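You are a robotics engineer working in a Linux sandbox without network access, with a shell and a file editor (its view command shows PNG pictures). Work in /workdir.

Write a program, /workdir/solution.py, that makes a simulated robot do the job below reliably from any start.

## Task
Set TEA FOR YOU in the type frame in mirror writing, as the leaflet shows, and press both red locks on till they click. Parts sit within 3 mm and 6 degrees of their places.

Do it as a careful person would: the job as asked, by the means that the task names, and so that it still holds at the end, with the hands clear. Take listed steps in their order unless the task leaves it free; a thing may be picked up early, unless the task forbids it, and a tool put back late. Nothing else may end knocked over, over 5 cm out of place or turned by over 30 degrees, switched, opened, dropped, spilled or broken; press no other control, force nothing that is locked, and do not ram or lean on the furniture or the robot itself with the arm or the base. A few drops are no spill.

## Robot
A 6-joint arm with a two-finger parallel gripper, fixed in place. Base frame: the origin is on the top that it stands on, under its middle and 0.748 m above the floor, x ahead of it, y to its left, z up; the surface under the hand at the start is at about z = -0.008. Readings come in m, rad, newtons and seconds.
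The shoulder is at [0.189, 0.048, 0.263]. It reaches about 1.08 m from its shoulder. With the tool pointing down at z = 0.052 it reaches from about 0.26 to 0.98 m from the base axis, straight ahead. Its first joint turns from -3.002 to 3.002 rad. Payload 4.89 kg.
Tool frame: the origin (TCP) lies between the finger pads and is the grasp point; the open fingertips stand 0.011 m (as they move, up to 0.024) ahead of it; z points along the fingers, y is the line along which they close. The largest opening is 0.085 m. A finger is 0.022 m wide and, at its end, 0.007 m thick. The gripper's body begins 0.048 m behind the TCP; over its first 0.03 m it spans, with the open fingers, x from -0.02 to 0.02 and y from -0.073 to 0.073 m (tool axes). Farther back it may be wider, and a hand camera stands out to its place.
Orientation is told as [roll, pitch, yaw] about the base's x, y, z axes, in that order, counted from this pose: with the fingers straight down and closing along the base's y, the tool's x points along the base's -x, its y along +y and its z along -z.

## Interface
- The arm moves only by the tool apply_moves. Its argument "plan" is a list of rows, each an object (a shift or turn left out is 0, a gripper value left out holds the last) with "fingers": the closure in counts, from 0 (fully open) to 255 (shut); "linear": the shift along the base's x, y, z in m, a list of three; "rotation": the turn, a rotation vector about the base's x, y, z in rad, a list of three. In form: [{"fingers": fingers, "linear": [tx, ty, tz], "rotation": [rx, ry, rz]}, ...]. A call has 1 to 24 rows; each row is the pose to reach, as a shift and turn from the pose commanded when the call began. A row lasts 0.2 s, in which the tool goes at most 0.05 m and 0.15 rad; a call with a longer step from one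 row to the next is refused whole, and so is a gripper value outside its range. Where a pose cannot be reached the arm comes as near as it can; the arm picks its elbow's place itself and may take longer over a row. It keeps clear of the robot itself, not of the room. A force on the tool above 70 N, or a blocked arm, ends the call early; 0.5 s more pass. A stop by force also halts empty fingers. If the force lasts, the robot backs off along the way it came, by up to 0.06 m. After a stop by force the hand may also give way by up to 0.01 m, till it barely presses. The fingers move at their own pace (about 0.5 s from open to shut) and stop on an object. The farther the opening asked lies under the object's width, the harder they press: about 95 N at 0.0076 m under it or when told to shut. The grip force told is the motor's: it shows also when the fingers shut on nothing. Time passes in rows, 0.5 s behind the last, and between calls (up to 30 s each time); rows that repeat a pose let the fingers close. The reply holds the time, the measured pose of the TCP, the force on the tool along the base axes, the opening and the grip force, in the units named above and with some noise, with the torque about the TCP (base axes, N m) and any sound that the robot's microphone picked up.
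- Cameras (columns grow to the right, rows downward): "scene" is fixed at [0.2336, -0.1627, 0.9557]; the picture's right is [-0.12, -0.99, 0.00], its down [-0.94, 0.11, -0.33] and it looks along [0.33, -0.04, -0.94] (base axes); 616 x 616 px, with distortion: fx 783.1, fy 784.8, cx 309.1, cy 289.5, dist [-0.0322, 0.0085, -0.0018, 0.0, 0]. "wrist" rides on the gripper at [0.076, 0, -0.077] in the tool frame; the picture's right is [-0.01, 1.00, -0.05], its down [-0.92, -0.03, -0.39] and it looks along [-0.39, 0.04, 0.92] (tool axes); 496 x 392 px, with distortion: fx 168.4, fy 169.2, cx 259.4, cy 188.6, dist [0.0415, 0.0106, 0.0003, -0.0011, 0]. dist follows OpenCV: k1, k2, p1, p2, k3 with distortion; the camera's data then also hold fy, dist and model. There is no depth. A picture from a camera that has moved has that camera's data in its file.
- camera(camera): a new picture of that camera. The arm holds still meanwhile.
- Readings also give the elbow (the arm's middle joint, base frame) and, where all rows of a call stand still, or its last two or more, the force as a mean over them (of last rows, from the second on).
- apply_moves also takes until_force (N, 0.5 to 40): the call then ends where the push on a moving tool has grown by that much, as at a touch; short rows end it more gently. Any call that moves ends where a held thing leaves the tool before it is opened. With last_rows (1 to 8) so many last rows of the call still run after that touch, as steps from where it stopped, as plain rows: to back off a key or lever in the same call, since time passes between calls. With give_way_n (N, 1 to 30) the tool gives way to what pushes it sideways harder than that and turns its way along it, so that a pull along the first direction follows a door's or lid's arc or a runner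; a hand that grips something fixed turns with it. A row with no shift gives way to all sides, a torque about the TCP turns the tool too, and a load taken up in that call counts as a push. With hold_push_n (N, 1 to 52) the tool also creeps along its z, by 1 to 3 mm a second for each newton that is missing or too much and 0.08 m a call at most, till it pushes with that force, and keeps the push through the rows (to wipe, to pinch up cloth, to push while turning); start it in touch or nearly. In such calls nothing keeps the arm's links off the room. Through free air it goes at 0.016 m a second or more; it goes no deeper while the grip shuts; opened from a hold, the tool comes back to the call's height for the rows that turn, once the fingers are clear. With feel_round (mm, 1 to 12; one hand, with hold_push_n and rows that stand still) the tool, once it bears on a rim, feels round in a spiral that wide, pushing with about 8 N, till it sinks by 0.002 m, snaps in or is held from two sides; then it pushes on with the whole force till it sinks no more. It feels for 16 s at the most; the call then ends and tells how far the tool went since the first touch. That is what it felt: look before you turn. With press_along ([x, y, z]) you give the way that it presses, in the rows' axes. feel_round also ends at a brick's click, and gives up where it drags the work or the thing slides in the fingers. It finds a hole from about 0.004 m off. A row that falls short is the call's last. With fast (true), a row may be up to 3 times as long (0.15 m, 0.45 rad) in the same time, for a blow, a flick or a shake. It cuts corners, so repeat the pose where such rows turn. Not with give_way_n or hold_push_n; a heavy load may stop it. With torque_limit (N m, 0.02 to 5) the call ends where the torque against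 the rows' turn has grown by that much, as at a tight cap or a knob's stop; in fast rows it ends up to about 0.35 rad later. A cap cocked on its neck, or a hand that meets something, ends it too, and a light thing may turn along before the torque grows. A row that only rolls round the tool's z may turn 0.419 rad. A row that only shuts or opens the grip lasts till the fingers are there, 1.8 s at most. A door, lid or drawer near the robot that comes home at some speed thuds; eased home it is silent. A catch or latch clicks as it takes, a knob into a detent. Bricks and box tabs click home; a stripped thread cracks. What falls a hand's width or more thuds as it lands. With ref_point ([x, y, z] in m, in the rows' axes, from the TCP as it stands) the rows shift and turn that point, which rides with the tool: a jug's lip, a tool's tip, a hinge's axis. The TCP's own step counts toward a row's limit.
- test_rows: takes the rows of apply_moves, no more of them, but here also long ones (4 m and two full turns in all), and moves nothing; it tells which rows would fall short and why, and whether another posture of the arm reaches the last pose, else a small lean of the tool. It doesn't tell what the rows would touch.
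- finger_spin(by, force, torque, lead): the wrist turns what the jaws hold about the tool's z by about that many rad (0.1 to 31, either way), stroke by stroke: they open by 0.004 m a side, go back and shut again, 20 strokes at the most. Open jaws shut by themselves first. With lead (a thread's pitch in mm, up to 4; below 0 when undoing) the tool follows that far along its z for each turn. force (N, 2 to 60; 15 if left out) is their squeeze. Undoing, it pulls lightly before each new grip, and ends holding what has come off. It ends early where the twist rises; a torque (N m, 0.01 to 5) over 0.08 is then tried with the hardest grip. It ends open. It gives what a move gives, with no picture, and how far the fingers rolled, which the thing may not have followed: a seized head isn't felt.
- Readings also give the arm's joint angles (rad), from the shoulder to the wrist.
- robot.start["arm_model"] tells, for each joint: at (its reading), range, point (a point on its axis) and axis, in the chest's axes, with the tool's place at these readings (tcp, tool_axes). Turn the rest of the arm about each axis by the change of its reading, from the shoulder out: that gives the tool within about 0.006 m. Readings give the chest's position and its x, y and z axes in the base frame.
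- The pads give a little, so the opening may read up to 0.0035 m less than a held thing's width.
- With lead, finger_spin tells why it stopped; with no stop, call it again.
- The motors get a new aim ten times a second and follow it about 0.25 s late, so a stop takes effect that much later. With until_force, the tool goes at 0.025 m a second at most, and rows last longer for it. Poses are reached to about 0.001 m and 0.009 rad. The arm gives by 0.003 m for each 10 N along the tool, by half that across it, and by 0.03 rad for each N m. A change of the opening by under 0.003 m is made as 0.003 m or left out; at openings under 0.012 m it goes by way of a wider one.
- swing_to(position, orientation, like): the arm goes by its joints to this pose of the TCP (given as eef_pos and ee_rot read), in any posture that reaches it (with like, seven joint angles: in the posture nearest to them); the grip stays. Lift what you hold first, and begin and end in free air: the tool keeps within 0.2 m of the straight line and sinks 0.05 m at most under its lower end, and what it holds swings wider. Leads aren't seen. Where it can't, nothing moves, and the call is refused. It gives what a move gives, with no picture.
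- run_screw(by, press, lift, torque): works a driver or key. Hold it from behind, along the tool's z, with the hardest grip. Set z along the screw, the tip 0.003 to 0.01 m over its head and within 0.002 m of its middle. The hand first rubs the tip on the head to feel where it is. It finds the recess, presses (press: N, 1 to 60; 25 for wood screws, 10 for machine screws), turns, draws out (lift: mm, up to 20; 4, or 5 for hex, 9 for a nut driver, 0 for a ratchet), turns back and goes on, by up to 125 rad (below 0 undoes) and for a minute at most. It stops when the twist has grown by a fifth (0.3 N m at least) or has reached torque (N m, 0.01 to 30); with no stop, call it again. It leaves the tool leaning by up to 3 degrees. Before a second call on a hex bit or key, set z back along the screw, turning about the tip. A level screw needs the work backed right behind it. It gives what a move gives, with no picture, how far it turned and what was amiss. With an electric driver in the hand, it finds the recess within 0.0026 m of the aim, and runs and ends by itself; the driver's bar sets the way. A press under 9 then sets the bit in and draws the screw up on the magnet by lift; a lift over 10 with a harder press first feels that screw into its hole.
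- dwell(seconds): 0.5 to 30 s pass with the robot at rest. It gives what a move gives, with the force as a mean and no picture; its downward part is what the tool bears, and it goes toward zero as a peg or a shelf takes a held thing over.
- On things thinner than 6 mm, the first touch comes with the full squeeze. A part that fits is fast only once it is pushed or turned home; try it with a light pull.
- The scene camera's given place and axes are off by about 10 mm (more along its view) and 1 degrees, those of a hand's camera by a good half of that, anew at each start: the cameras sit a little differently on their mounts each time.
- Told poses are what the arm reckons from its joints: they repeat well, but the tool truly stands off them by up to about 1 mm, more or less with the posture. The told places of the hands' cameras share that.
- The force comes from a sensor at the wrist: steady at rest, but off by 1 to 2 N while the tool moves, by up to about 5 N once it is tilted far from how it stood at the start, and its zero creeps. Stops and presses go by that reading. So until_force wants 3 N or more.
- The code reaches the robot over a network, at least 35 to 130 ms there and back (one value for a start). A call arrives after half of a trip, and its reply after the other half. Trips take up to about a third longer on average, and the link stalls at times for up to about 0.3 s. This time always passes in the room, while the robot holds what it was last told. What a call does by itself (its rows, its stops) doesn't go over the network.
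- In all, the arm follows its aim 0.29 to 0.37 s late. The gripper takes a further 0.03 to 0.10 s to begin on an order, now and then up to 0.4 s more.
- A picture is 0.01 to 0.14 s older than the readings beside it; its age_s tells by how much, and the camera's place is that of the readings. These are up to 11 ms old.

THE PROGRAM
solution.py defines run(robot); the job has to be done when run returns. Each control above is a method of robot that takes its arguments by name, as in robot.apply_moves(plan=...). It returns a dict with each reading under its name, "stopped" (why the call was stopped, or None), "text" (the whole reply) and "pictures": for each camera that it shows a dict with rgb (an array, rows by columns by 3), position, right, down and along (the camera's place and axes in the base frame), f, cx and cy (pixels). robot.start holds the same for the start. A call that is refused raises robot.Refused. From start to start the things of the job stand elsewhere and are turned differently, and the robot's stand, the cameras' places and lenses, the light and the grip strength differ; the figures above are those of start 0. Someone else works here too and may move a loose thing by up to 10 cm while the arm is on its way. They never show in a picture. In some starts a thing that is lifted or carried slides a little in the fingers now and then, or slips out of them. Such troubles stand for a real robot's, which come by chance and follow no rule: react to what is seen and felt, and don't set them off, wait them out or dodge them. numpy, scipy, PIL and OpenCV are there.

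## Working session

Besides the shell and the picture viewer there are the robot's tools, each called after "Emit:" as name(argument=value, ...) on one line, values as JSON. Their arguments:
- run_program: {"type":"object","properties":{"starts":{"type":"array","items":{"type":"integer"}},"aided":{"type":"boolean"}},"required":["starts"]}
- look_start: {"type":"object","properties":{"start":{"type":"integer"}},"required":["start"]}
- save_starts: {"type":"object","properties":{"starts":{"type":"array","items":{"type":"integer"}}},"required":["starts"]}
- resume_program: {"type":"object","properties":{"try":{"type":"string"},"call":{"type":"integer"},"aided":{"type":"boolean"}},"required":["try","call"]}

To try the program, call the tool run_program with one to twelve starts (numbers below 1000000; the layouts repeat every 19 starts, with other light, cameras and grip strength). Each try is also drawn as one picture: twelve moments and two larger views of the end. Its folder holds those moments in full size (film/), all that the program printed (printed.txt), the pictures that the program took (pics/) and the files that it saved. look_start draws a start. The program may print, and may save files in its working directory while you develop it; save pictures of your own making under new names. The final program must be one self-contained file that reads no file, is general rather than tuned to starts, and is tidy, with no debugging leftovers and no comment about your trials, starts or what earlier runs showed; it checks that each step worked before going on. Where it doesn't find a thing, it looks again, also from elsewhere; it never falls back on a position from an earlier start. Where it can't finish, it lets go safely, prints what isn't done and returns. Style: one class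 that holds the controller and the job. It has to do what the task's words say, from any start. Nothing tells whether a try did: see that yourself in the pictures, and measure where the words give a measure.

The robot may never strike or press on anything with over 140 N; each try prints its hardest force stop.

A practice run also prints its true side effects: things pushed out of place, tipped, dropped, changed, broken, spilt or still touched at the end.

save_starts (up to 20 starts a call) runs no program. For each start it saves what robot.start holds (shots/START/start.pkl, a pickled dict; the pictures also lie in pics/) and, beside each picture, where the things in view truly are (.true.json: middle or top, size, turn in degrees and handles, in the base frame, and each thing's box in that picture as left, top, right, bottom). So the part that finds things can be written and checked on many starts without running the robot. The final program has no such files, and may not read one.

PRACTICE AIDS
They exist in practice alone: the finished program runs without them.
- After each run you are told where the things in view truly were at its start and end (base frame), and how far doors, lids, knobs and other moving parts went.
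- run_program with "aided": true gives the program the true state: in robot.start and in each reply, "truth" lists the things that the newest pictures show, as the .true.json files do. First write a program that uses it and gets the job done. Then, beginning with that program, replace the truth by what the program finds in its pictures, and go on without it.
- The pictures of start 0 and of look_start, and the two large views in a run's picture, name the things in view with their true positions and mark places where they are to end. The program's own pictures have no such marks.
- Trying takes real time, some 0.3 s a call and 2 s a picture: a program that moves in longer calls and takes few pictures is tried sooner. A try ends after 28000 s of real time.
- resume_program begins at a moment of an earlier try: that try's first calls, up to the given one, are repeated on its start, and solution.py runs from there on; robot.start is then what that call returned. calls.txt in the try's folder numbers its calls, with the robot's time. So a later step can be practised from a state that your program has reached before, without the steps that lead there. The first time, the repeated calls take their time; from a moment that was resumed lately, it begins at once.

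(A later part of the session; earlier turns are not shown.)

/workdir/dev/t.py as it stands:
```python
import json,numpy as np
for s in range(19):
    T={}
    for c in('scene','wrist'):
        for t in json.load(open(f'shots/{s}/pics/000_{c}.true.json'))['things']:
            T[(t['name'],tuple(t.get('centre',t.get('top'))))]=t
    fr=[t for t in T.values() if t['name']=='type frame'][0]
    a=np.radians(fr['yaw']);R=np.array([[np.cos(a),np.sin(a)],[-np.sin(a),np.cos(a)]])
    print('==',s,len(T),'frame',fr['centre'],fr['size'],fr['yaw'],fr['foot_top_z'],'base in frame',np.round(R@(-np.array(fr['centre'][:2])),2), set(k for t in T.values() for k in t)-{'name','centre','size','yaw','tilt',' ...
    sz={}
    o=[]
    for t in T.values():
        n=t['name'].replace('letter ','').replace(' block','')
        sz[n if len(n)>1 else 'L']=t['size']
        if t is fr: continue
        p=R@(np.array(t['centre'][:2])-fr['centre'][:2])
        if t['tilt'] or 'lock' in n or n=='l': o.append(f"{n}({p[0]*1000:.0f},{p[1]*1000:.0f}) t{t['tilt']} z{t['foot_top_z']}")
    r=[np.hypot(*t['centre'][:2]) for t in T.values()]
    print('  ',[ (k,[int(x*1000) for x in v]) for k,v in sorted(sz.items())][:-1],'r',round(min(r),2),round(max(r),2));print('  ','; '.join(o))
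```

```bash
cd /workdir; python3 -c "
import json
for t in json.load(open('shots/2/pics/000_scene.true.json'))['things']: print(t)
" | cut -c1-200; sed -i "s/fr=\[t for t in T.values() if t\['name'\]=='type frame'\]\[0\]/fr=([t for t in T.values() if 'frame' in t['name']]+[None])[0]\n    if fr is None: print('==',s,'no frame',[t['name'] for t in T.values()]); continue/" dev/t.py; python3 dev/t.py
```

```text
{'name': 'leaf block', 'centre': [0.208, -0.778, 0.02], 'size': [0.035, 0.023, 0.023], 'yaw': 14.0, 'tilt': 0, 'foot_top_z': [0.009, 0.031], 'box': [453, 350, 480, 383]}
{'name': 'letter a block', 'centre': [0.001, -0.815, 0.02], 'size': [0.017, 0.023, 0.023], 'yaw': 48.0, 'tilt': 0, 'foot_top_z': [0.009, 0.031], 'box': [391, 479, 414, 500]}
{'name': 'letter e block', 'centre': [0.076, -0.509, 0.02], 'size': [0.017, 0.023, 0.023], 'yaw': -36.0, 'tilt': 0, 'foot_top_z': [0.009, 0.031], 'box': [257, 311, 271, 332]}
{'name': 'letter t block', 'centre': [0.08, -0.857, 0.02], 'size': [0.017, 0.023, 0.023], 'yaw': -70.0, 'tilt': 0, 'foot_top_z': [0.009, 0.031], 'box': [455, 451, 476, 478]}
{'name': 'leaf block', 'centre': [0.261, -0.745, 0.02], 'size': [0.035, 0.023, 0.023], 'yaw': 73.0, 'tilt': 0, 'foot_top_z': [0.009, 0.031], 'box': [452, 316, 481, 346]}
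{'name': 'letter u block', 'centre': [-0.034, -0.637, 0.009], 'size': [0.017, 0.023, 0.023], 'yaw': -119.0, 'tilt': 90, 'foot_top_z': [-0.002, 0.021], 'box': [269, 416, 288, 438]}
{'name': 'letter o block', 'centre': [0.247, -0.275, 0.02], 'size': [0.017, 0.023, 0.023], 'yaw': 142.0, 'tilt': 0, 'foot_top_z': [0.009, 0.031]}
{'name': 'letter y block', 'centre': [0.289, -0.546, 0.02], 'size': [0.017, 0.023, 0.023], 'yaw': 174.0, 'tilt': 0, 'foot_top_z': [0.009, 0.031], 'box': [362, 244, 380, 264]}
{'name': 'space block', 'centre': [0.159, -0.679, 0.017], 'size': [0.017, 0.023, 0.017], 'yaw': -12.0, 'tilt': 0, 'foot_top_z': [0.009, 0.026], 'box': [380, 339, 400, 361]}
{'name': 'letter r block', 'centre': [0.09, -0.737, 0.02], 'size': [0.017, 0.023, 0.023], 'yaw': 32.0, 'tilt': 0, 'foot_top_z': [0.009, 0.031], 'box': [384, 394, 404, 415]}
{'name': 'letter o block', 'centre': [0.183, -0.356, 0.02], 'size': [0.017, 0.023, 0.023], 'yaw': 176.0, 'tilt': 0, 'foot_top_z': [0.009, 0.031], 'box': [232, 223, 250, 243]}
{'name': 'letter f block', 'centre': [0.095, -0.475, 0.02], 'size': [0.017, 0.023, 0.023], 'yaw': -117.0, 'tilt': 0, 'foot_top_z': [0.009, 0.031], 'box': [247, 292, 265, 312]}
{'name': 'red lock', 'centre': [0.338, -0.473, 0.016], 'size': [0.015, 0.023, 0.02], 'yaw': 128.0, 'tilt': 90, 'foot_top_z': [0.009, 0.024], 'box': [348, 210, 360, 226]}
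{'name': 'red lock', 'centre': [0.295, -0.449, 0.016], 'size': [0.015, 0.023, 0.02], 'yaw': -139.0, 'tilt': 90, 'foot_top_z': [0.009, 0.024], 'box': [320, 217, 334, 232]}
== 0 16 frame [0.532, -0.208, 0.012] [0.172, 0.095, 0.015] -53.0 [0.004, 0.02] base in frame [-0.49 -0.3 ] set()
   [('L', [17, 23, 23]), ('leaf', [35, 23, 23]), ('red lock', [15, 23, 20]), ('space', [17, 23, 17])] r 0.36 0.81
   red lock(-231,14) t90 z[0.004, 0.02]; red lock(-182,132) t90 z[0.004, 0.02]
== 1 16 frame [0.331, -0.436, 0.014] [0.174, 0.096, 0.016] -83.0 [0.006, 0.022] base in frame [-0.47 -0.28] set()
   [('L', [18, 23, 23]), ('leaf', [35, 23, 23]), ('red lock', [16, 23, 20]), ('space', [18, 23, 18])] r 0.34 0.83
   red lock(-9,90) t90 z[0.006, 0.022]; red lock(-85,143) t90 z[0.006, 0.022]
== 2 no frame ['leaf block', 'letter a block', 'letter e block', 'letter t block', 'leaf block', 'letter u block', 'letter o block', 'letter y block', 'space block', 'letter r block', 'letter o block', 'letter f block', 'red lock', 'red lock']
== 3 16 frame [0.209, 0.507, 0.015] [0.167, 0.092, 0.015] 44.0 [0.008, 0.023] base in frame [-0.5  -0.22] set()
   [('L', [17, 22, 22]), ('leaf', [34, 22, 22]), ('leaflet', [420, 193, 265]), ('red lock', [15, 22, 20]), ('space', [17, 22, 17])] r 0.29 0.82
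   red lock(-180,-22) t90 z[0.008, 0.023]; red lock(56,132) t90 z[0.008, 0.023]
== 4 no frame ['leaf block', 'letter a block', 'letter e block', 'letter t block', 'leaf block', 'letter u block', 'letter o block', 'letter y block', 'space block', 'letter r block', 'letter o block', 'letter f block', 'red lock', 'red lock', 'leaflet']
== 5 no frame ['leaf block', 'letter a block', 'letter e block', 'letter t block', 'leaf block', 'letter u block', 'letter o block', 'letter y block', 'space block', 'letter r block', 'letter o block', 'letter f block', 'red lock', 'red lock', 'leaflet', 'teal project board']
== 6 16 frame [0.342, -0.418, 0.013] [0.168, 0.092, 0.015] -78.0 [0.006, 0.021] base in frame [-0.48 -0.25] set()
   [('L', [17, 23, 22]), ('leaf', [34, 23, 22]), ('red lock', [15, 23, 20]), ('space', [17, 23, 17]), ('teal project board', [651, 314, 12])] r 0.35 0.8
   r(-140,-170) t90 z[-0.006, 0.016]; red lock(-240,143) t90 z[0.006, 0.021]; red lock(-293,128) t90 z[0.006, 0.021]
== 7 16 frame [0.414, -0.402, 0.013] [0.167, 0.092, 0.015] -75.0 [0.006, 0.021] base in frame [-0.5 -0.3] set()
   [('L', [17, 23, 22]), ('leaf', [34, 23, 22]), ('red lock', [15, 23, 20]), ('space', [17, 23, 17])] r 0.37 0.9
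   red lock(-134,135) t90 z[0.006, 0.021]; red lock(-172,52) t90 z[0.006, 0.021]
== 8 no frame ['leaf block', 'letter a block', 'letter e block', 'letter t block', 'leaf block', 'letter u block', 'letter o block', 'letter y block', 'space block', 'letter r block', 'letter o block', 'letter f block', 'red lock', 'red lock', 'leaflet']
== 9 no frame ['leaf block', 'letter a block', 'letter e block', 'letter t block', 'leaf block', 'letter u block', 'letter o block', 'letter y block', 'space block', 'letter r block', 'letter o block', 'letter f block', 'red lock', 'red lock', 'leaflet']
== 10 16 frame [0.377, -0.361, 0.011] [0.171, 0.094, 0.015] 172.0 [0.003, 0.018] base in frame [ 0.42 -0.31] set()
   [('L', [17, 23, 23]), ('leaf', [35, 23, 23]), ('leaflet', [420, 193, 265]), ('red lock', [15, 23, 20]), ('space', [17, 23, 17])] r 0.3 0.76
   red lock(-224,-7) t90 z[0.003, 0.018]; red lock(33,136) t90 z[0.003, 0.018]
== 11 no frame ['leaf block', 'letter a block', 'letter e block', 'letter t block', 'leaf block', 'letter u block', 'letter o block', 'letter y block', 'space block', 'letter r block', 'letter o block', 'letter f block', 'red lock', 'red lock', 'leaflet']
== 12 no frame ['leaf block', 'letter a block', 'letter e block', 'letter t block', 'leaf block', 'letter u block', 'letter o block', 'letter y block', 'space block', 'letter r block', 'letter o block', 'letter f block', 'red lock', 'red lock', 'leaflet', 'letter p block']
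== 13 no frame ['leaf block', 'letter a block', 'letter e block', 'letter t block', 'leaf block', 'letter u block', 'letter o block', 'letter y block', 'space block', 'letter r block', 'letter o block', 'letter f block', 'red lock', 'red lock', 'letter l block']
== 14 no frame ['leaf block', 'letter a block', 'letter e block', 'letter t block', 'leaf block', 'letter u block', 'letter o block', 'letter y block', 'space block', 'letter r block', 'letter o block', 'letter f block', 'red lock', 'red lock']
== 15 no frame ['leaf block', 'letter a block', 'letter e block', 'letter t block', 'leaf block', 'letter u block', 'letter o block', 'letter y block', 'space block', 'letter r block', 'letter o block', 'letter f block', 'red lock', 'red lock', 'leaflet', 'teal project board']
== 16 16 frame [0.402, -0.399, 0.017] [0.173, 0.095, 0.016] -77.0 [0.01, 0.025] base in frame [-0.48 -0.3 ] set()
   [('L', [17, 23, 23]), ('leaf', [35, 23, 23]), ('red lock', [16, 23, 20]), ('space', [17, 23, 17]), ('teal project board', [644, 310, 12])] r 0.38 0.77
   red lock(123,9) t90 z[0.01, 0.025]; red lock(198,-28) t90 z[0.01, 0.025]
== 17 16 frame [0.495, -0.185, 0.015] [0.17, 0.093, 0.015] -166.0 [0.007, 0.022] base in frame [ 0.44 -0.3 ] set()
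   [('L', [17, 23, 22]), ('leaf', [35, 23, 22]), ('leaflet', [420, 193, 265]), ('red lock', [15, 23, 20]), ('space', [17, 23, 17])] r 0.35 0.82
   red lock(76,136) t90 z[0.007, 0.022]; red lock(-141,78) t90 z[0.007, 0.022]
== 18 no frame ['leaf block', 'letter a block', 'letter e block', 'letter t block', 'leaf block', 'letter o block', 'letter y block', 'space block', 'letter r block', 'letter o block', 'letter f block', 'red lock', 'red lock', 'leaflet']
```

```bash
cd /workdir; cat > dev/t2.py <<'E'
import json,numpy as np,sys,glob
for s in sorted(int(x.split('/')[1]) for x in glob.glob('shots/*')):
    if len(sys.argv)>1 and s<int(sys.argv[1]): continue
    T={}
    for c in('scene','wrist'):
        for t in json.load(open(f'shots/{s}/pics/000_{c}.true.json'))['things']:
            T[(t['name'],tuple(t.get('centre',t.get('top'))))]=t
    o=[]
    for t in T.values():
        n=t['name'].replace('letter ','').replace(' block','')
        h=round((t['foot_top_z'][1]-t['foot_top_z'][0])*1000)
        if n in('leaflet','teal project board') and len(sys.argv)==1: o.append(f"{n}{t['centre']} y{t['yaw']} {t['foot_top_z']}")
        elif t['tilt'] or 'lock' in n: o.append(f"{n} t{t['tilt']} h{h} f{t['foot_top_z'][0]}")
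    print(s,'; '.join(o))
E
python3 dev/t2.py
```

```text
0 red lock t90 h16 f0.004; red lock t90 h16 f0.004
1 red lock t90 h16 f0.006; red lock t90 h16 f0.006
2 u t90 h23 f-0.002; red lock t90 h15 f0.009; red lock t90 h15 f0.009
3 red lock t90 h15 f0.008; red lock t90 h15 f0.008; leaflet[0.018, 0.734, 0.129] y45.0 [-0.004, 0.261]
4 red lock t90 h15 f0.01; red lock t90 h15 f0.01; leaflet[0.682, -0.133, 0.131] y-57.0 [-0.001, 0.264]
5 red lock t90 h16 f0.004; red lock t90 h16 f0.004; leaflet[0.486, -0.51, 0.125] y-95.0 [-0.008, 0.257]; teal project board[0.223, -0.429, -0.002] y-93.0 [-0.008, 0.004]
6 r t90 h22 f-0.006; red lock t90 h15 f0.006; red lock t90 h15 f0.006; teal project board[0.362, -0.414, 0.0] y-78.0 [-0.006, 0.006]
7 red lock t90 h15 f0.006; red lock t90 h15 f0.006
8 red lock t90 h16 f0.009; red lock t90 h16 f0.009; leaflet[0.486, -0.548, 0.13] y-99.0 [-0.002, 0.263]
9 red lock t90 h16 f0.001; red lock t90 h16 f0.001; leaflet[0.66, -0.329, 0.123] y-77.0 [-0.01, 0.255]
10 red lock t90 h15 f0.003; red lock t90 h15 f0.003; leaflet[0.328, -0.649, 0.124] y171.0 [-0.009, 0.257]
11 red lock t90 h16 f0.002; red lock t90 h16 f0.002; leaflet[0.632, -0.422, 0.123] y-85.0 [-0.009, 0.256]
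12 red lock t90 h15 f0.01; red lock t90 h15 f0.01; leaflet[0.254, -0.681, 0.13] y165.0 [-0.002, 0.263]
13 red lock t90 h16 f0.006; red lock t90 h16 f0.006
14 red lock t90 h15 f0.006; red lock t90 h15 f0.006
15 a t90 h17 f0.0; o t90 h17 f0.0; red lock t90 h15 f0.011; red lock t90 h15 f0.011; leaflet[-0.034, 0.736, 0.132] y44.0 [0.0, 0.265]; teal project board[0.173, 0.551, 0.005] y45.0 [0.0, 0.011]
16 red lock t90 h15 f0.01; red lock t90 h15 f0.01; teal project board[0.421, -0.394, 0.004] y-77.0 [-0.002, 0.01]
17 red lock t90 h15 f0.007; red lock t90 h15 f0.007; leaflet[0.567, -0.471, 0.128] y-165.0 [-0.004, 0.261]
18 red lock t90 h16 f0.01; red lock t90 h16 f0.01; leaflet[0.55, -0.463, 0.131] y-89.0 [-0.002, 0.264]
```

Emit:
save_starts(starts=[19,20,21,22,23,24,25,26,27,28,29,30,31,32,33,34,35,36,37])

```text
shots/19: start.pkl, pics/000_scene.true.json, pics/000_wrist.true.json
shots/20: start.pkl, pics/000_scene.true.json, pics/000_wrist.true.json
shots/21: start.pkl, pics/000_scene.true.json, pics/000_wrist.true.json
shots/22: start.pkl, pics/000_scene.true.json, pics/000_wrist.true.json
shots/23: start.pkl, pics/000_scene.true.json, pics/000_wrist.true.json
shots/24: start.pkl, pics/000_scene.true.json, pics/000_wrist.true.json
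shots/25: start.pkl, pics/000_scene.true.json, pics/000_wrist.true.json
shots/26: start.pkl, pics/000_scene.true.json, pics/000_wrist.true.json
shots/27: start.pkl, pics/000_scene.true.json, pics/000_wrist.true.json
shots/28: start.pkl, pics/000_scene.true.json, pics/000_wrist.true.json
shots/29: start.pkl, pics/000_scene.true.json, pics/000_wrist.true.json
shots/30: start.pkl, pics/000_scene.true.json, pics/000_wrist.true.json
shots/31: start.pkl, pics/000_scene.true.json, pics/000_wrist.true.json
shots/32: start.pkl, pics/000_scene.true.json, pics/000_wrist.true.json
shots/33: start.pkl, pics/000_scene.true.json, pics/000_wrist.true.json
shots/34: start.pkl, pics/000_scene.true.json, pics/000_wrist.true.json
shots/35: start.pkl, pics/000_scene.true.json, pics/000_wrist.true.json
shots/36: start.pkl, pics/000_scene.true.json, pics/000_wrist.true.json
shots/37: start.pkl, pics/000_scene.true.json, pics/000_wrist.true.json
```

```bash
cd /workdir; python3 dev/t2.py 19; cat > dev/m.py <<'E'
import pickle,cv2,numpy as np,json,sys
ims=[]
for s in map(int,sys.argv[1:]):
    d=pickle.load(open(f'shots/{s}/start.pkl','rb'))
    p=d['pictures']['scene'];w=d['pictures']['wrist']
    print(s,d['eef_pos'],p['position'],p['along'],p['f'],'|',w['f'])
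    im=p['rgb'][:,:,::-1].copy(); im=cv2.resize(im,(616,616));cv2.putText(im,str(s),(10,30),0,1,(0,255,255),2);ims.append(im)
a=ims
cv2.imwrite(f'dev/all.png',np.vstack([np.hstack(a[:3]),np.hstack(a[3:])]))
E
python3 dev/m.py 19 21 34 35 37 18
```

```text
19 red lock t90 h16 f0.004; red lock t90 h16 f0.004
20 red lock t90 h16 f0.006; red lock t90 h16 f0.006
21 red lock t90 h15 f0.009; red lock t90 h15 f0.009
22 red lock t90 h15 f0.008; red lock t90 h15 f0.008
23 red lock t90 h15 f0.01; red lock t90 h15 f0.01
24 red lock t90 h16 f0.004; red lock t90 h16 f0.004
25 r t90 h22 f-0.006; red lock t90 h15 f0.006; red lock t90 h15 f0.006
26 red lock t90 h15 f0.006; red lock t90 h15 f0.006
27 red lock t90 h16 f0.009; red lock t90 h16 f0.009
28 red lock t90 h16 f0.001; red lock t90 h16 f0.001
29 red lock t90 h15 f0.003; red lock t90 h15 f0.003
30 red lock t90 h16 f0.002; red lock t90 h16 f0.002
31 red lock t90 h15 f0.01; red lock t90 h15 f0.01
32 red lock t90 h16 f0.006; red lock t90 h16 f0.006
33 red lock t90 h15 f0.006; red lock t90 h15 f0.006
34 a t90 h17 f0.0; o t90 h17 f0.0; red lock t90 h15 f0.011; red lock t90 h15 f0.011
35 red lock t90 h15 f0.01; red lock t90 h15 f0.01
36 red lock t90 h15 f0.007; red lock t90 h15 f0.007
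37 red lock t90 h16 f0.01; red lock t90 h16 f0.01
19 [0.4534, -0.1852, 0.3179] [-0.1956 -0.0923  0.6312] [ 0.799  -0.0937 -0.594 ] 811.3 | 172.7
21 [0.0525, -0.4363, 0.3161] [-0.3095 -0.8766  0.7967] [ 0.4533  0.3632 -0.814 ] 596.4 | 163.2
34 [0.3086, 0.5625, 0.2798] [ 0.1401 -0.22    0.5783] [ 0.1401  0.8547 -0.4999] 588.4 | 175.1
35 [0.0567, -0.543, 0.3049] [ 0.1997 -0.9214  0.788 ] [ 0.2044  0.602  -0.7719] 687.1 | 172.2
37 [-0.0276, -0.5593, 0.275] [-0.1325 -0.9632  0.8078] [ 0.3787  0.5054 -0.7753] 625.3 | 210.3
18 [0.4664, -0.1544, 0.3175] [-0.1488  0.1512  0.7531] [ 0.3256 -0.6812 -0.6557] 591.8 | 180.3
```

View /workdir/dev/all.png

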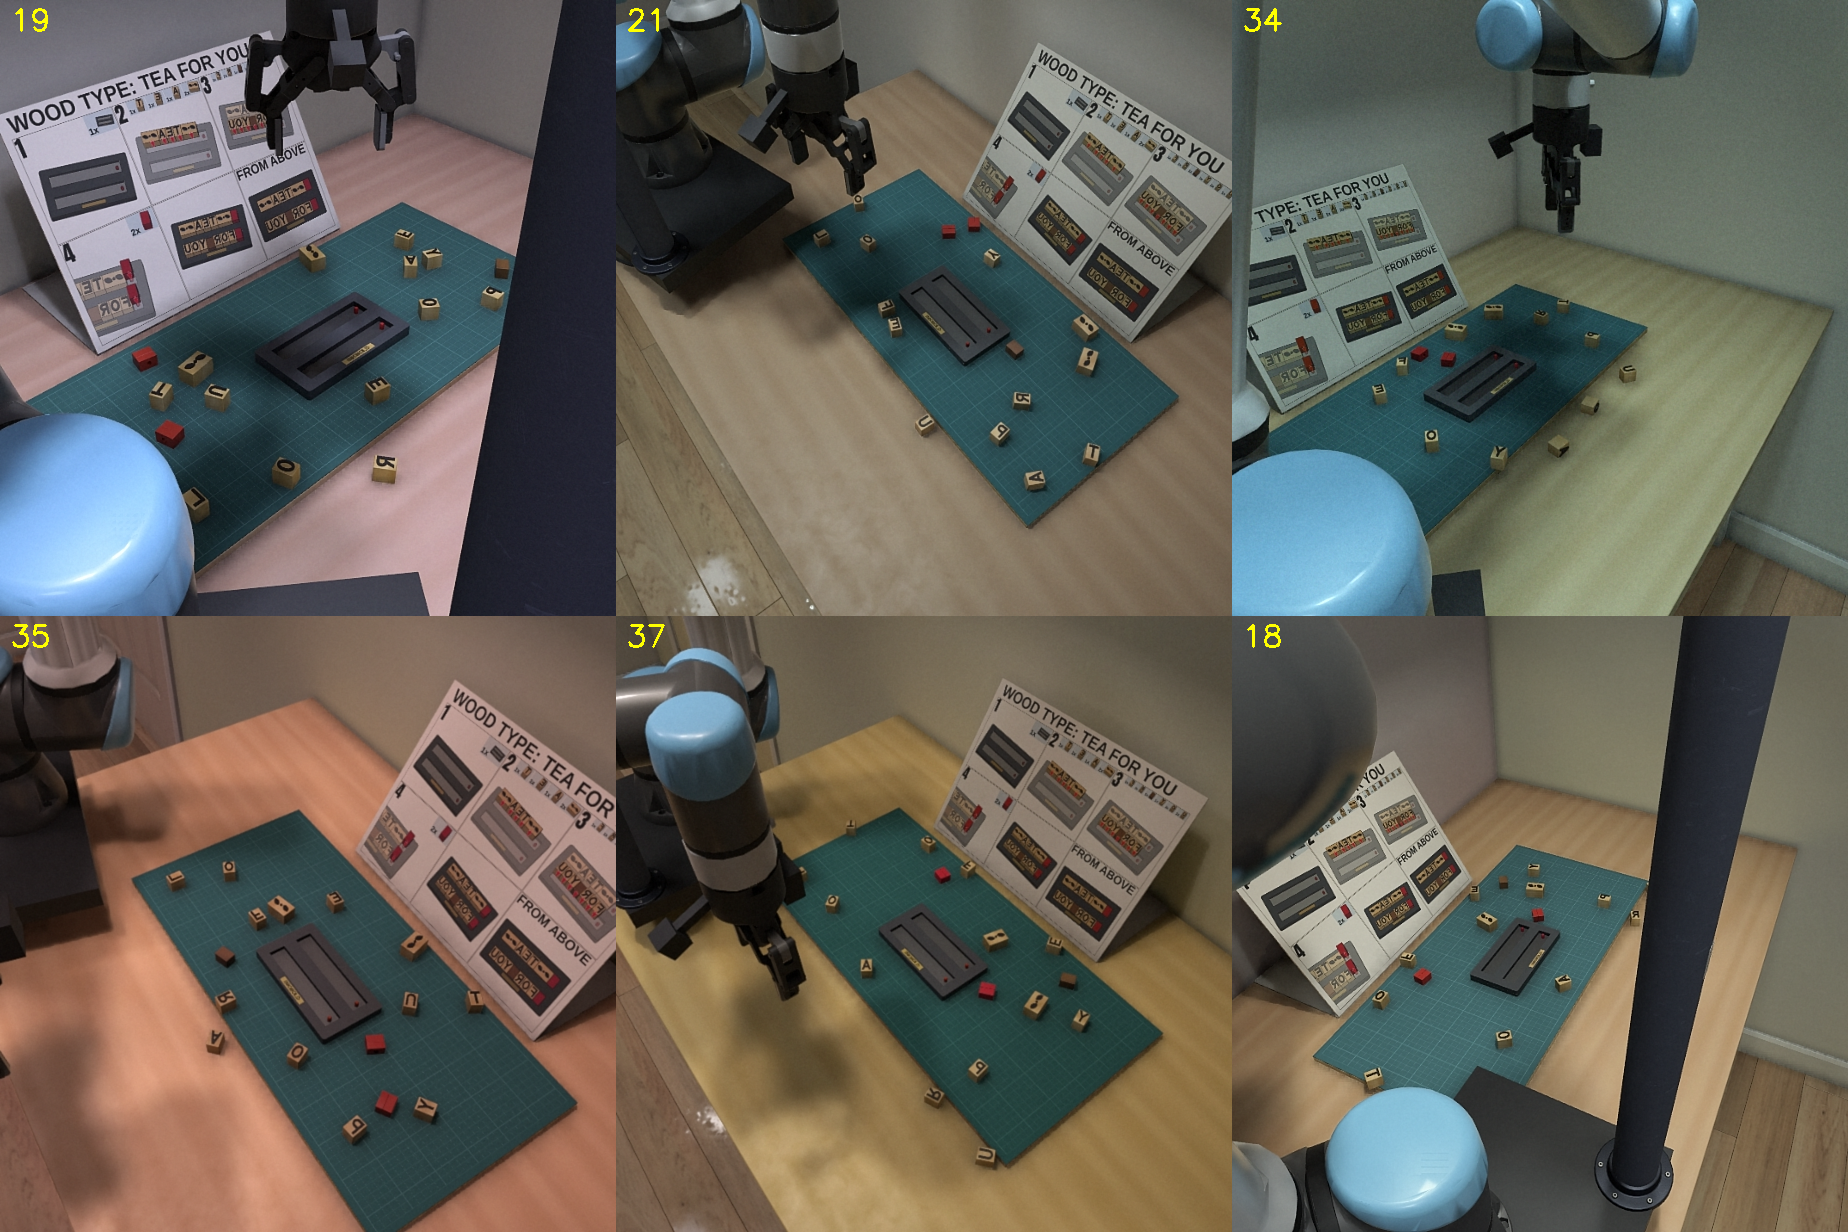

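```bash
cd /workdir; cat > dev/base.py <<'E'
import numpy as np, cv2, pickle, time
from scipy.spatial.transform import Rotation as Rot
DOWN=np.diag([-1.,1.,-1.])
def rz(a): return Rot.from_rotvec([0,0,a]).as_matrix()
def ry(a): return Rot.from_rotvec([0,a,0]).as_matrix()
def tool(yaw,tilt=0): return rz(yaw)@ry(tilt)@DOWN
def wrap(a): return (a+np.pi)%(2*np.pi)-np.pi
class B:
    def __init__(s,robot):
        s.r=robot; s.last=robot.start; s.p=np.array(robot.start['eef_pos']); s.yaw=robot.start['ee_rot'][2]; s.tilt=0; s.n=0; s.log=[]
        q=robot.start['joint angles']; s.yaw=q[0]-q[6]+wrap(s.yaw-(q[0]-q[6]))
        s.truth=robot.start.get('truth')
    def az(s,p):
        d=np.array(p[:2])-[0.06,0]; return np.arctan2(d[1],d[0])-np.arcsin(0.134/np.linalg.norm(d))
    def go(s,p,yaw=None,tilt=None,fingers=None,step=0.04,hold=0,**kw):
        p=np.array(p,float); yaw=s.yaw if yaw is None else s.az(p)+wrap(yaw-s.az(p)); tilt=s.tilt if tilt is None else tilt
        n=int(max(1,np.ceil(np.linalg.norm(p-s.p)/step),np.ceil(np.hypot(yaw-s.yaw,tilt-s.tilt)/0.14)))
        W=[(s.p+(p-s.p)*t,s.yaw+(yaw-s.yaw)*t,s.tilt+(tilt-s.tilt)*t) for t in list(np.arange(1,n+1)/n)+[1]*hold]
        while W:
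            c,W=W[:24],W[24:]
            rows=[]
            for w in c:
                row=dict(linear=list(map(float,w[0]-s.p)),rotation=list(map(float,Rot.from_matrix(tool(w[1],w[2])@tool(s.yaw,s.tilt).T).as_rotvec())))
                if fingers is not None: row['fingers']=fingers
                rows.append(row)
            s.last=s.r.apply_moves(plan=rows,**kw); s.p,s.yaw,s.tilt=c[-1]
            if s.last['stopped']:
                print('STOP',s.last['stopped']); s.p=np.array(s.last['eef_pos']); break
        return s.last
    def show(s,tag=''):
        l=s.last; R=Rot.from_euler('xyz',l['ee_rot']).as_matrix()@DOWN
        print(tag,'t',l['time'],'pos',l['eef_pos'],'err',np.round((np.array(l['eef_pos'])-s.p)*1000,1),np.round(Rot.from_matrix(R@tool(s.yaw,s.tilt).T).as_rotvec(),3),'F',l['ft_force'],'gap',l['finger_gap'],l['gripper_force'])
    def pic(s,cam='wrist',tag=''):
        r=s.r.camera(camera=cam); r=dict(r); r['tag']=tag; s.log.append(r); return r
    def save(s): pickle.dump(s.log,open('log.pkl','wb'))
E
cat dev/base.py > solution.py; cat >> solution.py <<'E'
def run(robot):
    b=B(robot); T=b.truth
    print(type(T), T if isinstance(T,dict) else T[:2])
    if isinstance(T,dict): T=T['things']
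    fr=[t for t in T if t['name']=='type frame'][0]; c=np.array(fr['centre']); a=np.radians(fr['yaw'])
    r=b.go([c[0],c[1],0.25],a); b.show(); print(r['text'],r.keys(),r['pictures'].keys())
    b.pic(); b.pic('scene')
    b.go([c[0],c[1],0.14],a); b.show(); b.pic()
    b.go([c[0],c[1],0.05],a); b.show(); b.pic()
    e=np.array([-np.sin(a),np.cos(a),0])
    b.go(np.array([c[0],c[1],0.05])+0.05*e,a+np.pi/2); b.show(); r=b.pic(); print(r['text'])
    for t in T:
        if t['name']=='red lock':
            for k in range(4):
                y=np.radians(t['yaw'])+k*np.pi/2
                if np.cos(y-a-np.pi/2)<-0.5 and t['centre'][0]>0.5: continue
                b.go([*b.p[:2],0.1]); b.go([*t['centre'][:2],0.1],y); b.go([*t['centre'][:2],0.05],y); b.show(); b.pic()
    b.go([*b.p[:2],0.1]);b.go([c[0],c[1],0.1],a)
    for f in (0,50,100,130,150,170,180,190,200,220,255,150):
        b.go(b.p,fingers=f,hold=2); b.show(str(f))
        if f in(130,190): b.pic()
    b.save()
E
```

```text
(no output)
```

Emit:
run_program(starts=[0], aided=true)

```text
start 0: the program ran to its end; ended at 78 s after 54 calls; force stops 0; side effects: none; picture: runs/004_start0/film.png
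truly, at the start (base frame, m): leaf block middle [0.709, -0.203, 0.016], turned 23.0 degrees; letter a block middle [0.674, -0.332, 0.016], turned 80.0 degrees; letter e block middle [0.441, -0.243, 0.016], turned 24.0 degrees; letter t block middle [0.459, -0.005, 0.016], turned 63.0 degrees; leaf block middle [0.5, -0.043, 0.016], turned 139.0 degrees; letter u block middle [0.449, -0.066, 0.016], turned 152.0 degrees; letter o block middle [0.334, -0.131, 0.016], turned 148.0 degrees; letter y block middle [0.689, -0.366, 0.016], turned -166.0 degrees; space block middle [0.658, -0.455, 0.013], turned 73.0 degrees; letter r block middle [0.338, -0.233, 0.004], turned -17.0 degrees; letter o block middle [0.579, -0.335, 0.016], turned 180.0 degrees; letter f block middle [0.74, -0.338, 0.016], turned 140.0 degrees; red lock middle [0.404, -0.015, 0.012], turned -38.0 degrees; red lock middle [0.528, 0.017, 0.012], turned 28.0 degrees; letter p block middle [0.592, -0.421, 0.016], turned -45.0 degrees; type frame middle [0.532, -0.208, 0.012], turned -53.0 degrees
truly, at the end (base frame, m): leaf block middle [0.709, -0.203, 0.016], turned 23.0 degrees; letter a block middle [0.674, -0.332, 0.016], turned 80.0 degrees; letter e block middle [0.441, -0.243, 0.016], turned 24.0 degrees; letter t block middle [0.459, -0.005, 0.016], turned 63.0 degrees; leaf block middle [0.5, -0.043, 0.016], turned 139.0 degrees; letter u block middle [0.449, -0.066, 0.016], turned 152.0 degrees; letter y block middle [0.689, -0.366, 0.016], turned -166.0 degrees; space block middle [0.658, -0.455, 0.013], turned 73.0 degrees; letter r block middle [0.338, -0.233, 0.004], turned -17.0 degrees; letter o block middle [0.579, -0.335, 0.016], turned 180.0 degrees; letter f block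 middle [0.74, -0.338, 0.016], turned 140.0 degrees; red lock middle [0.404, -0.015, 0.012], turned -38.0 degrees; red lock middle [0.528, 0.017, 0.012], turned 28.0 degrees; type frame middle [0.532, -0.208, 0.012], turned -53.0 degrees; teal project board middle [0.547, -0.196, -0.002], turned -53.0 degrees; letter p block middle [0.592, -0.421, 0.016], turned -45.0 degrees
.002  0.001 -0.002] F [0.2, -0.5, 0.2] gap 0.0852 0.0
 t 5.7 pos [0.5322, -0.2077, 0.05] err [0.2 0.3 0. ] [ 0.     0.    -0.002] F [-0.2, 0.4, 0.4] gap 0.0852 0.1
 t 8.9 pos [0.5722, -0.1777, 0.0496] err [ 0.3  0.2 -0.4] [-0.004  0.002  0.005] F [-0.2, -0.4, 0.2] gap 0.0852 0.1
taken
 t 14.2 pos [0.4033, -0.0152, 0.0502] err [-0.7 -0.2  0.2] [-0.002  0.004 -0.002] F [-0.1, -0.4, 0.5] gap 0.0852 0.0
 t 19.8 pos [0.404, -0.0152, 0.0503] err [ 0.  -0.2  0.3] [-0.002  0.001 -0.002] F [-0.3, -0.7, 0.3] gap 0.0852 0.1
 t 25.4 pos [0.4044, -0.0153, 0.0499] err [ 0.4 -0.3 -0.1] [0.    0.    0.004] F [0.1, -0.3, 0.4] gap 0.0852 0.0
 t 36.3 pos [0.4037, -0.0143, 0.0504] err [-0.3  0.7  0.4] [-0.002  0.001  0.   ] F [0.2, -0.1, 0.4] gap 0.0852 0.1
 t 43.5 pos [0.5277, 0.0171, 0.0503] err [-0.3  0.1  0.3] [-0.002 -0.001  0.   ] F [0.2, -0.2, 0.4] gap 0.0852 0.0
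 t 49.1 pos [0.5278, 0.0171, 0.0503] err [-0.2  0.1  0.3] [ 0.002  0.001 -0.   ] F [0.5, 0.1, 0.7] gap 0.0852 0.0
 t 57.0 pos [0.528, 0.0171, 0.0502] err [0.  0.1 0.2] [-0.004  0.003  0.003] F [0.3, 0.0, 0.4] gap 0.0852 0.0
0 t 61.7 pos [0.5323, -0.2085, 0.1004] err [ 0.3 -0.5  0.4] [ 0.003 -0.     0.002] F [0.2, 0.2, 0.1] gap 0.0852 0.0
50 t 63.2 pos [0.5322, -0.2085, 0.1004] err [ 0.2 -0.5  0.4] [ 0.003 -0.     0.002] F [0.3, 0.5, -0.1] gap 0.068 0.1
100 t 64.8 pos [0.5323, -0.2085, 0.1004] err [ 0.3 -0.5  0.4] [ 0.003 -0.     0.002] F [0.1, 0.3, -0.1] gap 0.052 0.0
130 t 66.4 pos [0.5323, -0.2085, 0.1004] err [ 0.3 -0.5  0.4] [ 0.003 -0.     0.002] F [0.3, 0.1, 0.0] gap 0.0424 0.0
150 t 68.0 pos [0.5322, -0.2085, 0.1004] err [ 0.2 -0.5  0.4] [ 0.003 -0.     0.002] F [0.3, 0.2, -0.1] gap 0.0352 0.1
170 t 69.6 pos [0.5323, -0.2085, 0.1004] err [ 0.3 -0.5  0.4] [ 0.003 -0.     0.002] F [0.1, 0.2, 0.3] gap 0.028 0.0
180 t 71.0 pos [0.5323, -0.2085, 0.1004] err [ 0.3 -0.5  0.4] [ 0.003 -0.     0.002] F [0.1, 0.1, 0.2] gap 0.0252 0.0
190 t 72.4 pos [0.5322, -0.2085, 0.1004] err [ 0.2 -0.5  0.4] [ 0.003 -0.     0.002] F [0.0, -0.1, 0.1] gap 0.0212 0.1
200 t 73.8 pos [0.5322, -0.2085, 0.1004] err [ 0.2 -0.5  0.4] [ 0.003 -0.     0.002] F [0.3, 0.0, -0.1] gap 0.0184 0.1
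220 t 75.2 pos [0.5323, -0.2085, 0.1004] err [ 0.3 -0.5  0.4] [ 0.003 -0.     0.002] F [0.3, 0.2, 0.1] gap 0.0116 0.3
255 t 76.8 pos [0.5323, -0.2085, 0.1004] err [ 0.3 -0.5  0.4] [ 0.003 -0.     0.002] F [0.3, 0.0, 0.4] gap 0.0 67.4
150 t 78.3 pos [0.5323, -0.2085, 0.1004] err [ 0.3 -0.5  0.4] [ 0.003 -0.     0.002] F [0.3, 0.0, 0.1] gap 0.0348 0.0
```

```bash
cd /workdir; head -c 2500 runs/004_start0/printed.txt; ls runs/004_start0 runs/004_start0/pics; head -5 runs/004_start0/calls.txt | cut -c1-200; cat > dev/mont.py <<'E'
import sys,cv2,numpy as np,glob
def mont(ims,cols,out,sc=1):
    h=max(i.shape[0] for i in ims);w=max(i.shape[1] for i in ims)
    ims=[np.pad(i,((0,h-i.shape[0]),(0,w-i.shape[1]),(0,0))) for i in ims]
    while len(ims)%cols: ims.append(ims[0]*0)
    m=np.vstack([np.hstack(ims[i:i+cols]) for i in range(0,len(ims),cols)])
    cv2.imwrite(out,cv2.resize(m,None,fx=sc,fy=sc,interpolation=cv2.INTER_CUBIC if sc>1 else cv2.INTER_AREA))
if __name__=='__main__':
    mont([cv2.imread(f) for f in sys.argv[3:]],int(sys.argv[1]),'/workdir/dev/v.png',float(sys.argv[2]))
E
python3 dev/mont.py 3 1.25 $(ls runs/004_start0/pics/*wrist.png | sed -n '1,5p;13p')
```

```text
<class 'list'> [{'name': 'leaf block', 'centre': [0.709, -0.203, 0.016], 'size': [0.035, 0.023, 0.023], 'yaw': 23.0, 'tilt': 0, 'foot_top_z': [0.004, 0.027]}, {'name': 'letter a block', 'centre': [0.674, -0.332, 0.016], 'size': [0.017, 0.023, 0.023], 'yaw': 80.0, 'tilt': 0, 'foot_top_z': [0.004, 0.027]}]
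 t 2.6 pos [0.5322, -0.2077, 0.25] err [0.2 0.3 0. ] [-0.     0.004 -0.002] F [-0.2, -0.7, -0.1] gap 0.0852 0.0
time: 2.6
eef_pos: [0.5322, -0.2077, 0.25]
ee_rot: [-0.003, 0.002, -0.927]
ft_force: [-0.2, -0.7, -0.1]
ft_torque: [0.1, -0.02, -0.03]
finger_gap: 0.0852
gripper_force: 0.0
joint angles: [-0.675, 0.134, 0.0, 1.948, 2.08, 1.574, 0.25]
elbow: [0.1089, -0.03, 0.6841]
joints allow a turn about the tool's z of: [2.793, -3.316]
chest position: [-0.0, 0.0, 0.263]
chest axes: [[1.0, 0.0001, 0.0], [-0.0001, 1.0, 0.0], [0.0, 0.0, 1.0]] dict_keys(['stopped', 'text', 'time', 'eef_pos', 'ee_rot', 'ft_force', 'ft_torque', 'finger_gap', 'gripper_force', 'joint angles', 'elbow', "joints allow a turn about the tool's z of", 'chest position', 'chest axes', 'truth', 'pictures']) dict_keys([])
 t 4.2 pos [0.5318, -0.2081, 0.1402] err [-0.2 -0.1  0.2] [ 0.002  0.001 -0.002] F [0.2, -0.5, 0.2] gap 0.0852 0.0
 t 5.7 pos [0.5322, -0.2077, 0.05] err [0.2 0.3 0. ] [ 0.     0.    -0.002] F [-0.2, 0.4, 0.4] gap 0.0852 0.1
 t 8.9 pos [0.5722, -0.1777, 0.0496] err [ 0.3  0.2 -0.4] [-0.004  0.002  0.005] F [-0.2, -0.4, 0.2] gap 0.0852 0.1
taken
 t 14.2 pos [0.4033, -0.0152, 0.0502] err [-0.7 -0.2  0.2] [-0.002  0.004 -0.002] F [-0.1, -0.4, 0.5] gap 0.0852 0.0
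 t 19.8 pos [0.404, -0.0152, 0.0503] err [ 0.  -0.2  0.3] [-0.002  0.001 -0.002] F [-0.3, -0.7, 0.3] gap 0.0852 0.1
 t 25.4 pos [0.4044, -0.0153, 0.0499] err [ 0.4 -0.3 -0.1] [0.    0.    0.004] F [0.1, -0.3, 0.4] gap 0.0852 0.0
 t 36.3 pos [0.4037, -0.0143, 0.0504] err [-0.3  0.7  0.4] [-0.002  0.001  0.   ] F [0.2, -0.1, 0.4] gap 0.0852 0.1
 t 43.5 pos [0.5277, 0.0171, 0.0503] err [-0.3  0.1  0.3] [-0.002 -0.001  0.   ] F [0.2, -0.2, 0.4] gap 0.0852 0.0
 t 49.1 pos [0.5278, 0.0171, 0.0503] err [-0.2  0.1  0.3] [ 0.002  0.001 -0.   ] F [0.5, 0.1, 0.7] gap 0.0852 0.0
 t 57.0 pos [0.528, 0.0171, 0.0502] err [0.  0.1 0.2] [-0.004  0.003  0.003] F [0.3, 0.0, 0.4] gap 0.0852 0.0
0 t 61.7 pos [0.5323, -0.2085, 0.1004] err [ 0.3 -0.5  0.4] [ 0.003 -0.     0.002] F [0.2, 0.2, 0.1] gap 0.0852 0.0
50 t 63.2 pos [0.5322, -0.2085, 0.1004] err [ 0.2 -0.5  0.4] [ 0.003 -0.     0.002] F [0.3, 0.5, -0.1] gap 0.068 0.1
100 t 64.8 pos [0.runs/004_start0:
calls.txt
film
film.png
log.pkl
pics
printed.txt
solution.py

runs/004_start0/pics:
000_scene.json
000_scene.png
000_wrist.json
000_wrist.png
002_wrist.json
002_wrist.png
003_scene.json
003_scene.png
005_wrist.json
005_wrist.png
007_wrist.json
007_wrist.png
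010_wrist.json
010_wrist.png
015_wrist.json
015_wrist.png
020_wrist.json
020_wrist.png
025_wrist.json
025_wrist.png
031_wrist.json
031_wrist.png
037_wrist.json
037_wrist.png
042_wrist.json
042_wrist.png
047_wrist.json
047_wrist.png
055_wrist.json
055_wrist.png
061_wrist.json
061_wrist.png
1 2.6 s apply_moves
2 2.7 s camera
3 2.8 s camera
4 4.2 s apply_moves
5 4.3 s camera
```

View /workdir/dev/v.png

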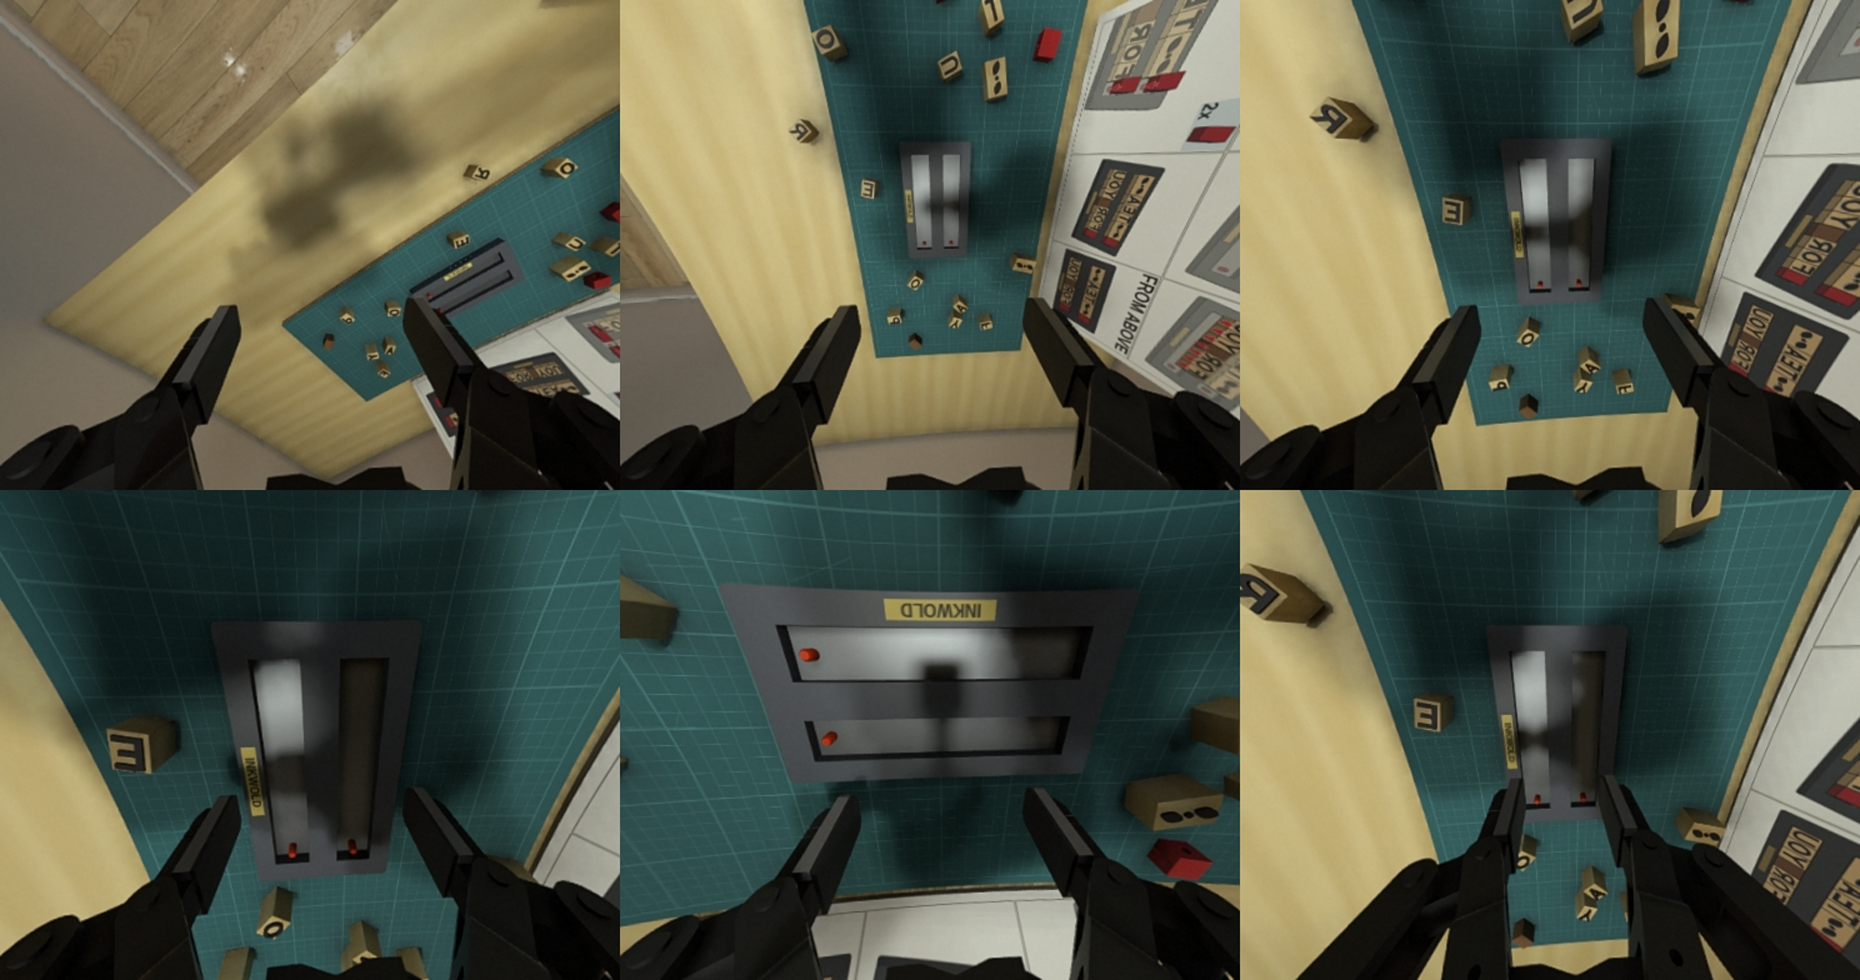

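```bash
cd /workdir; python3 -c "
import sys; sys.path.insert(0,'dev')
from mont import *
ims=[cv2.imread(f'runs/004_start0/pics/{k:03d}_wrist.png')[185:255,215:295] for k in (15,20,25,31,37,42,47)]
ims.append(cv2.imread('runs/004_start0/pics/010_wrist.png')[100:170,110:190])
ims=[(255*(i/255.)**0.6).astype('uint8') for i in ims]
mont(ims,4,'dev/v.png',5)"
```

```text
(no output)
```

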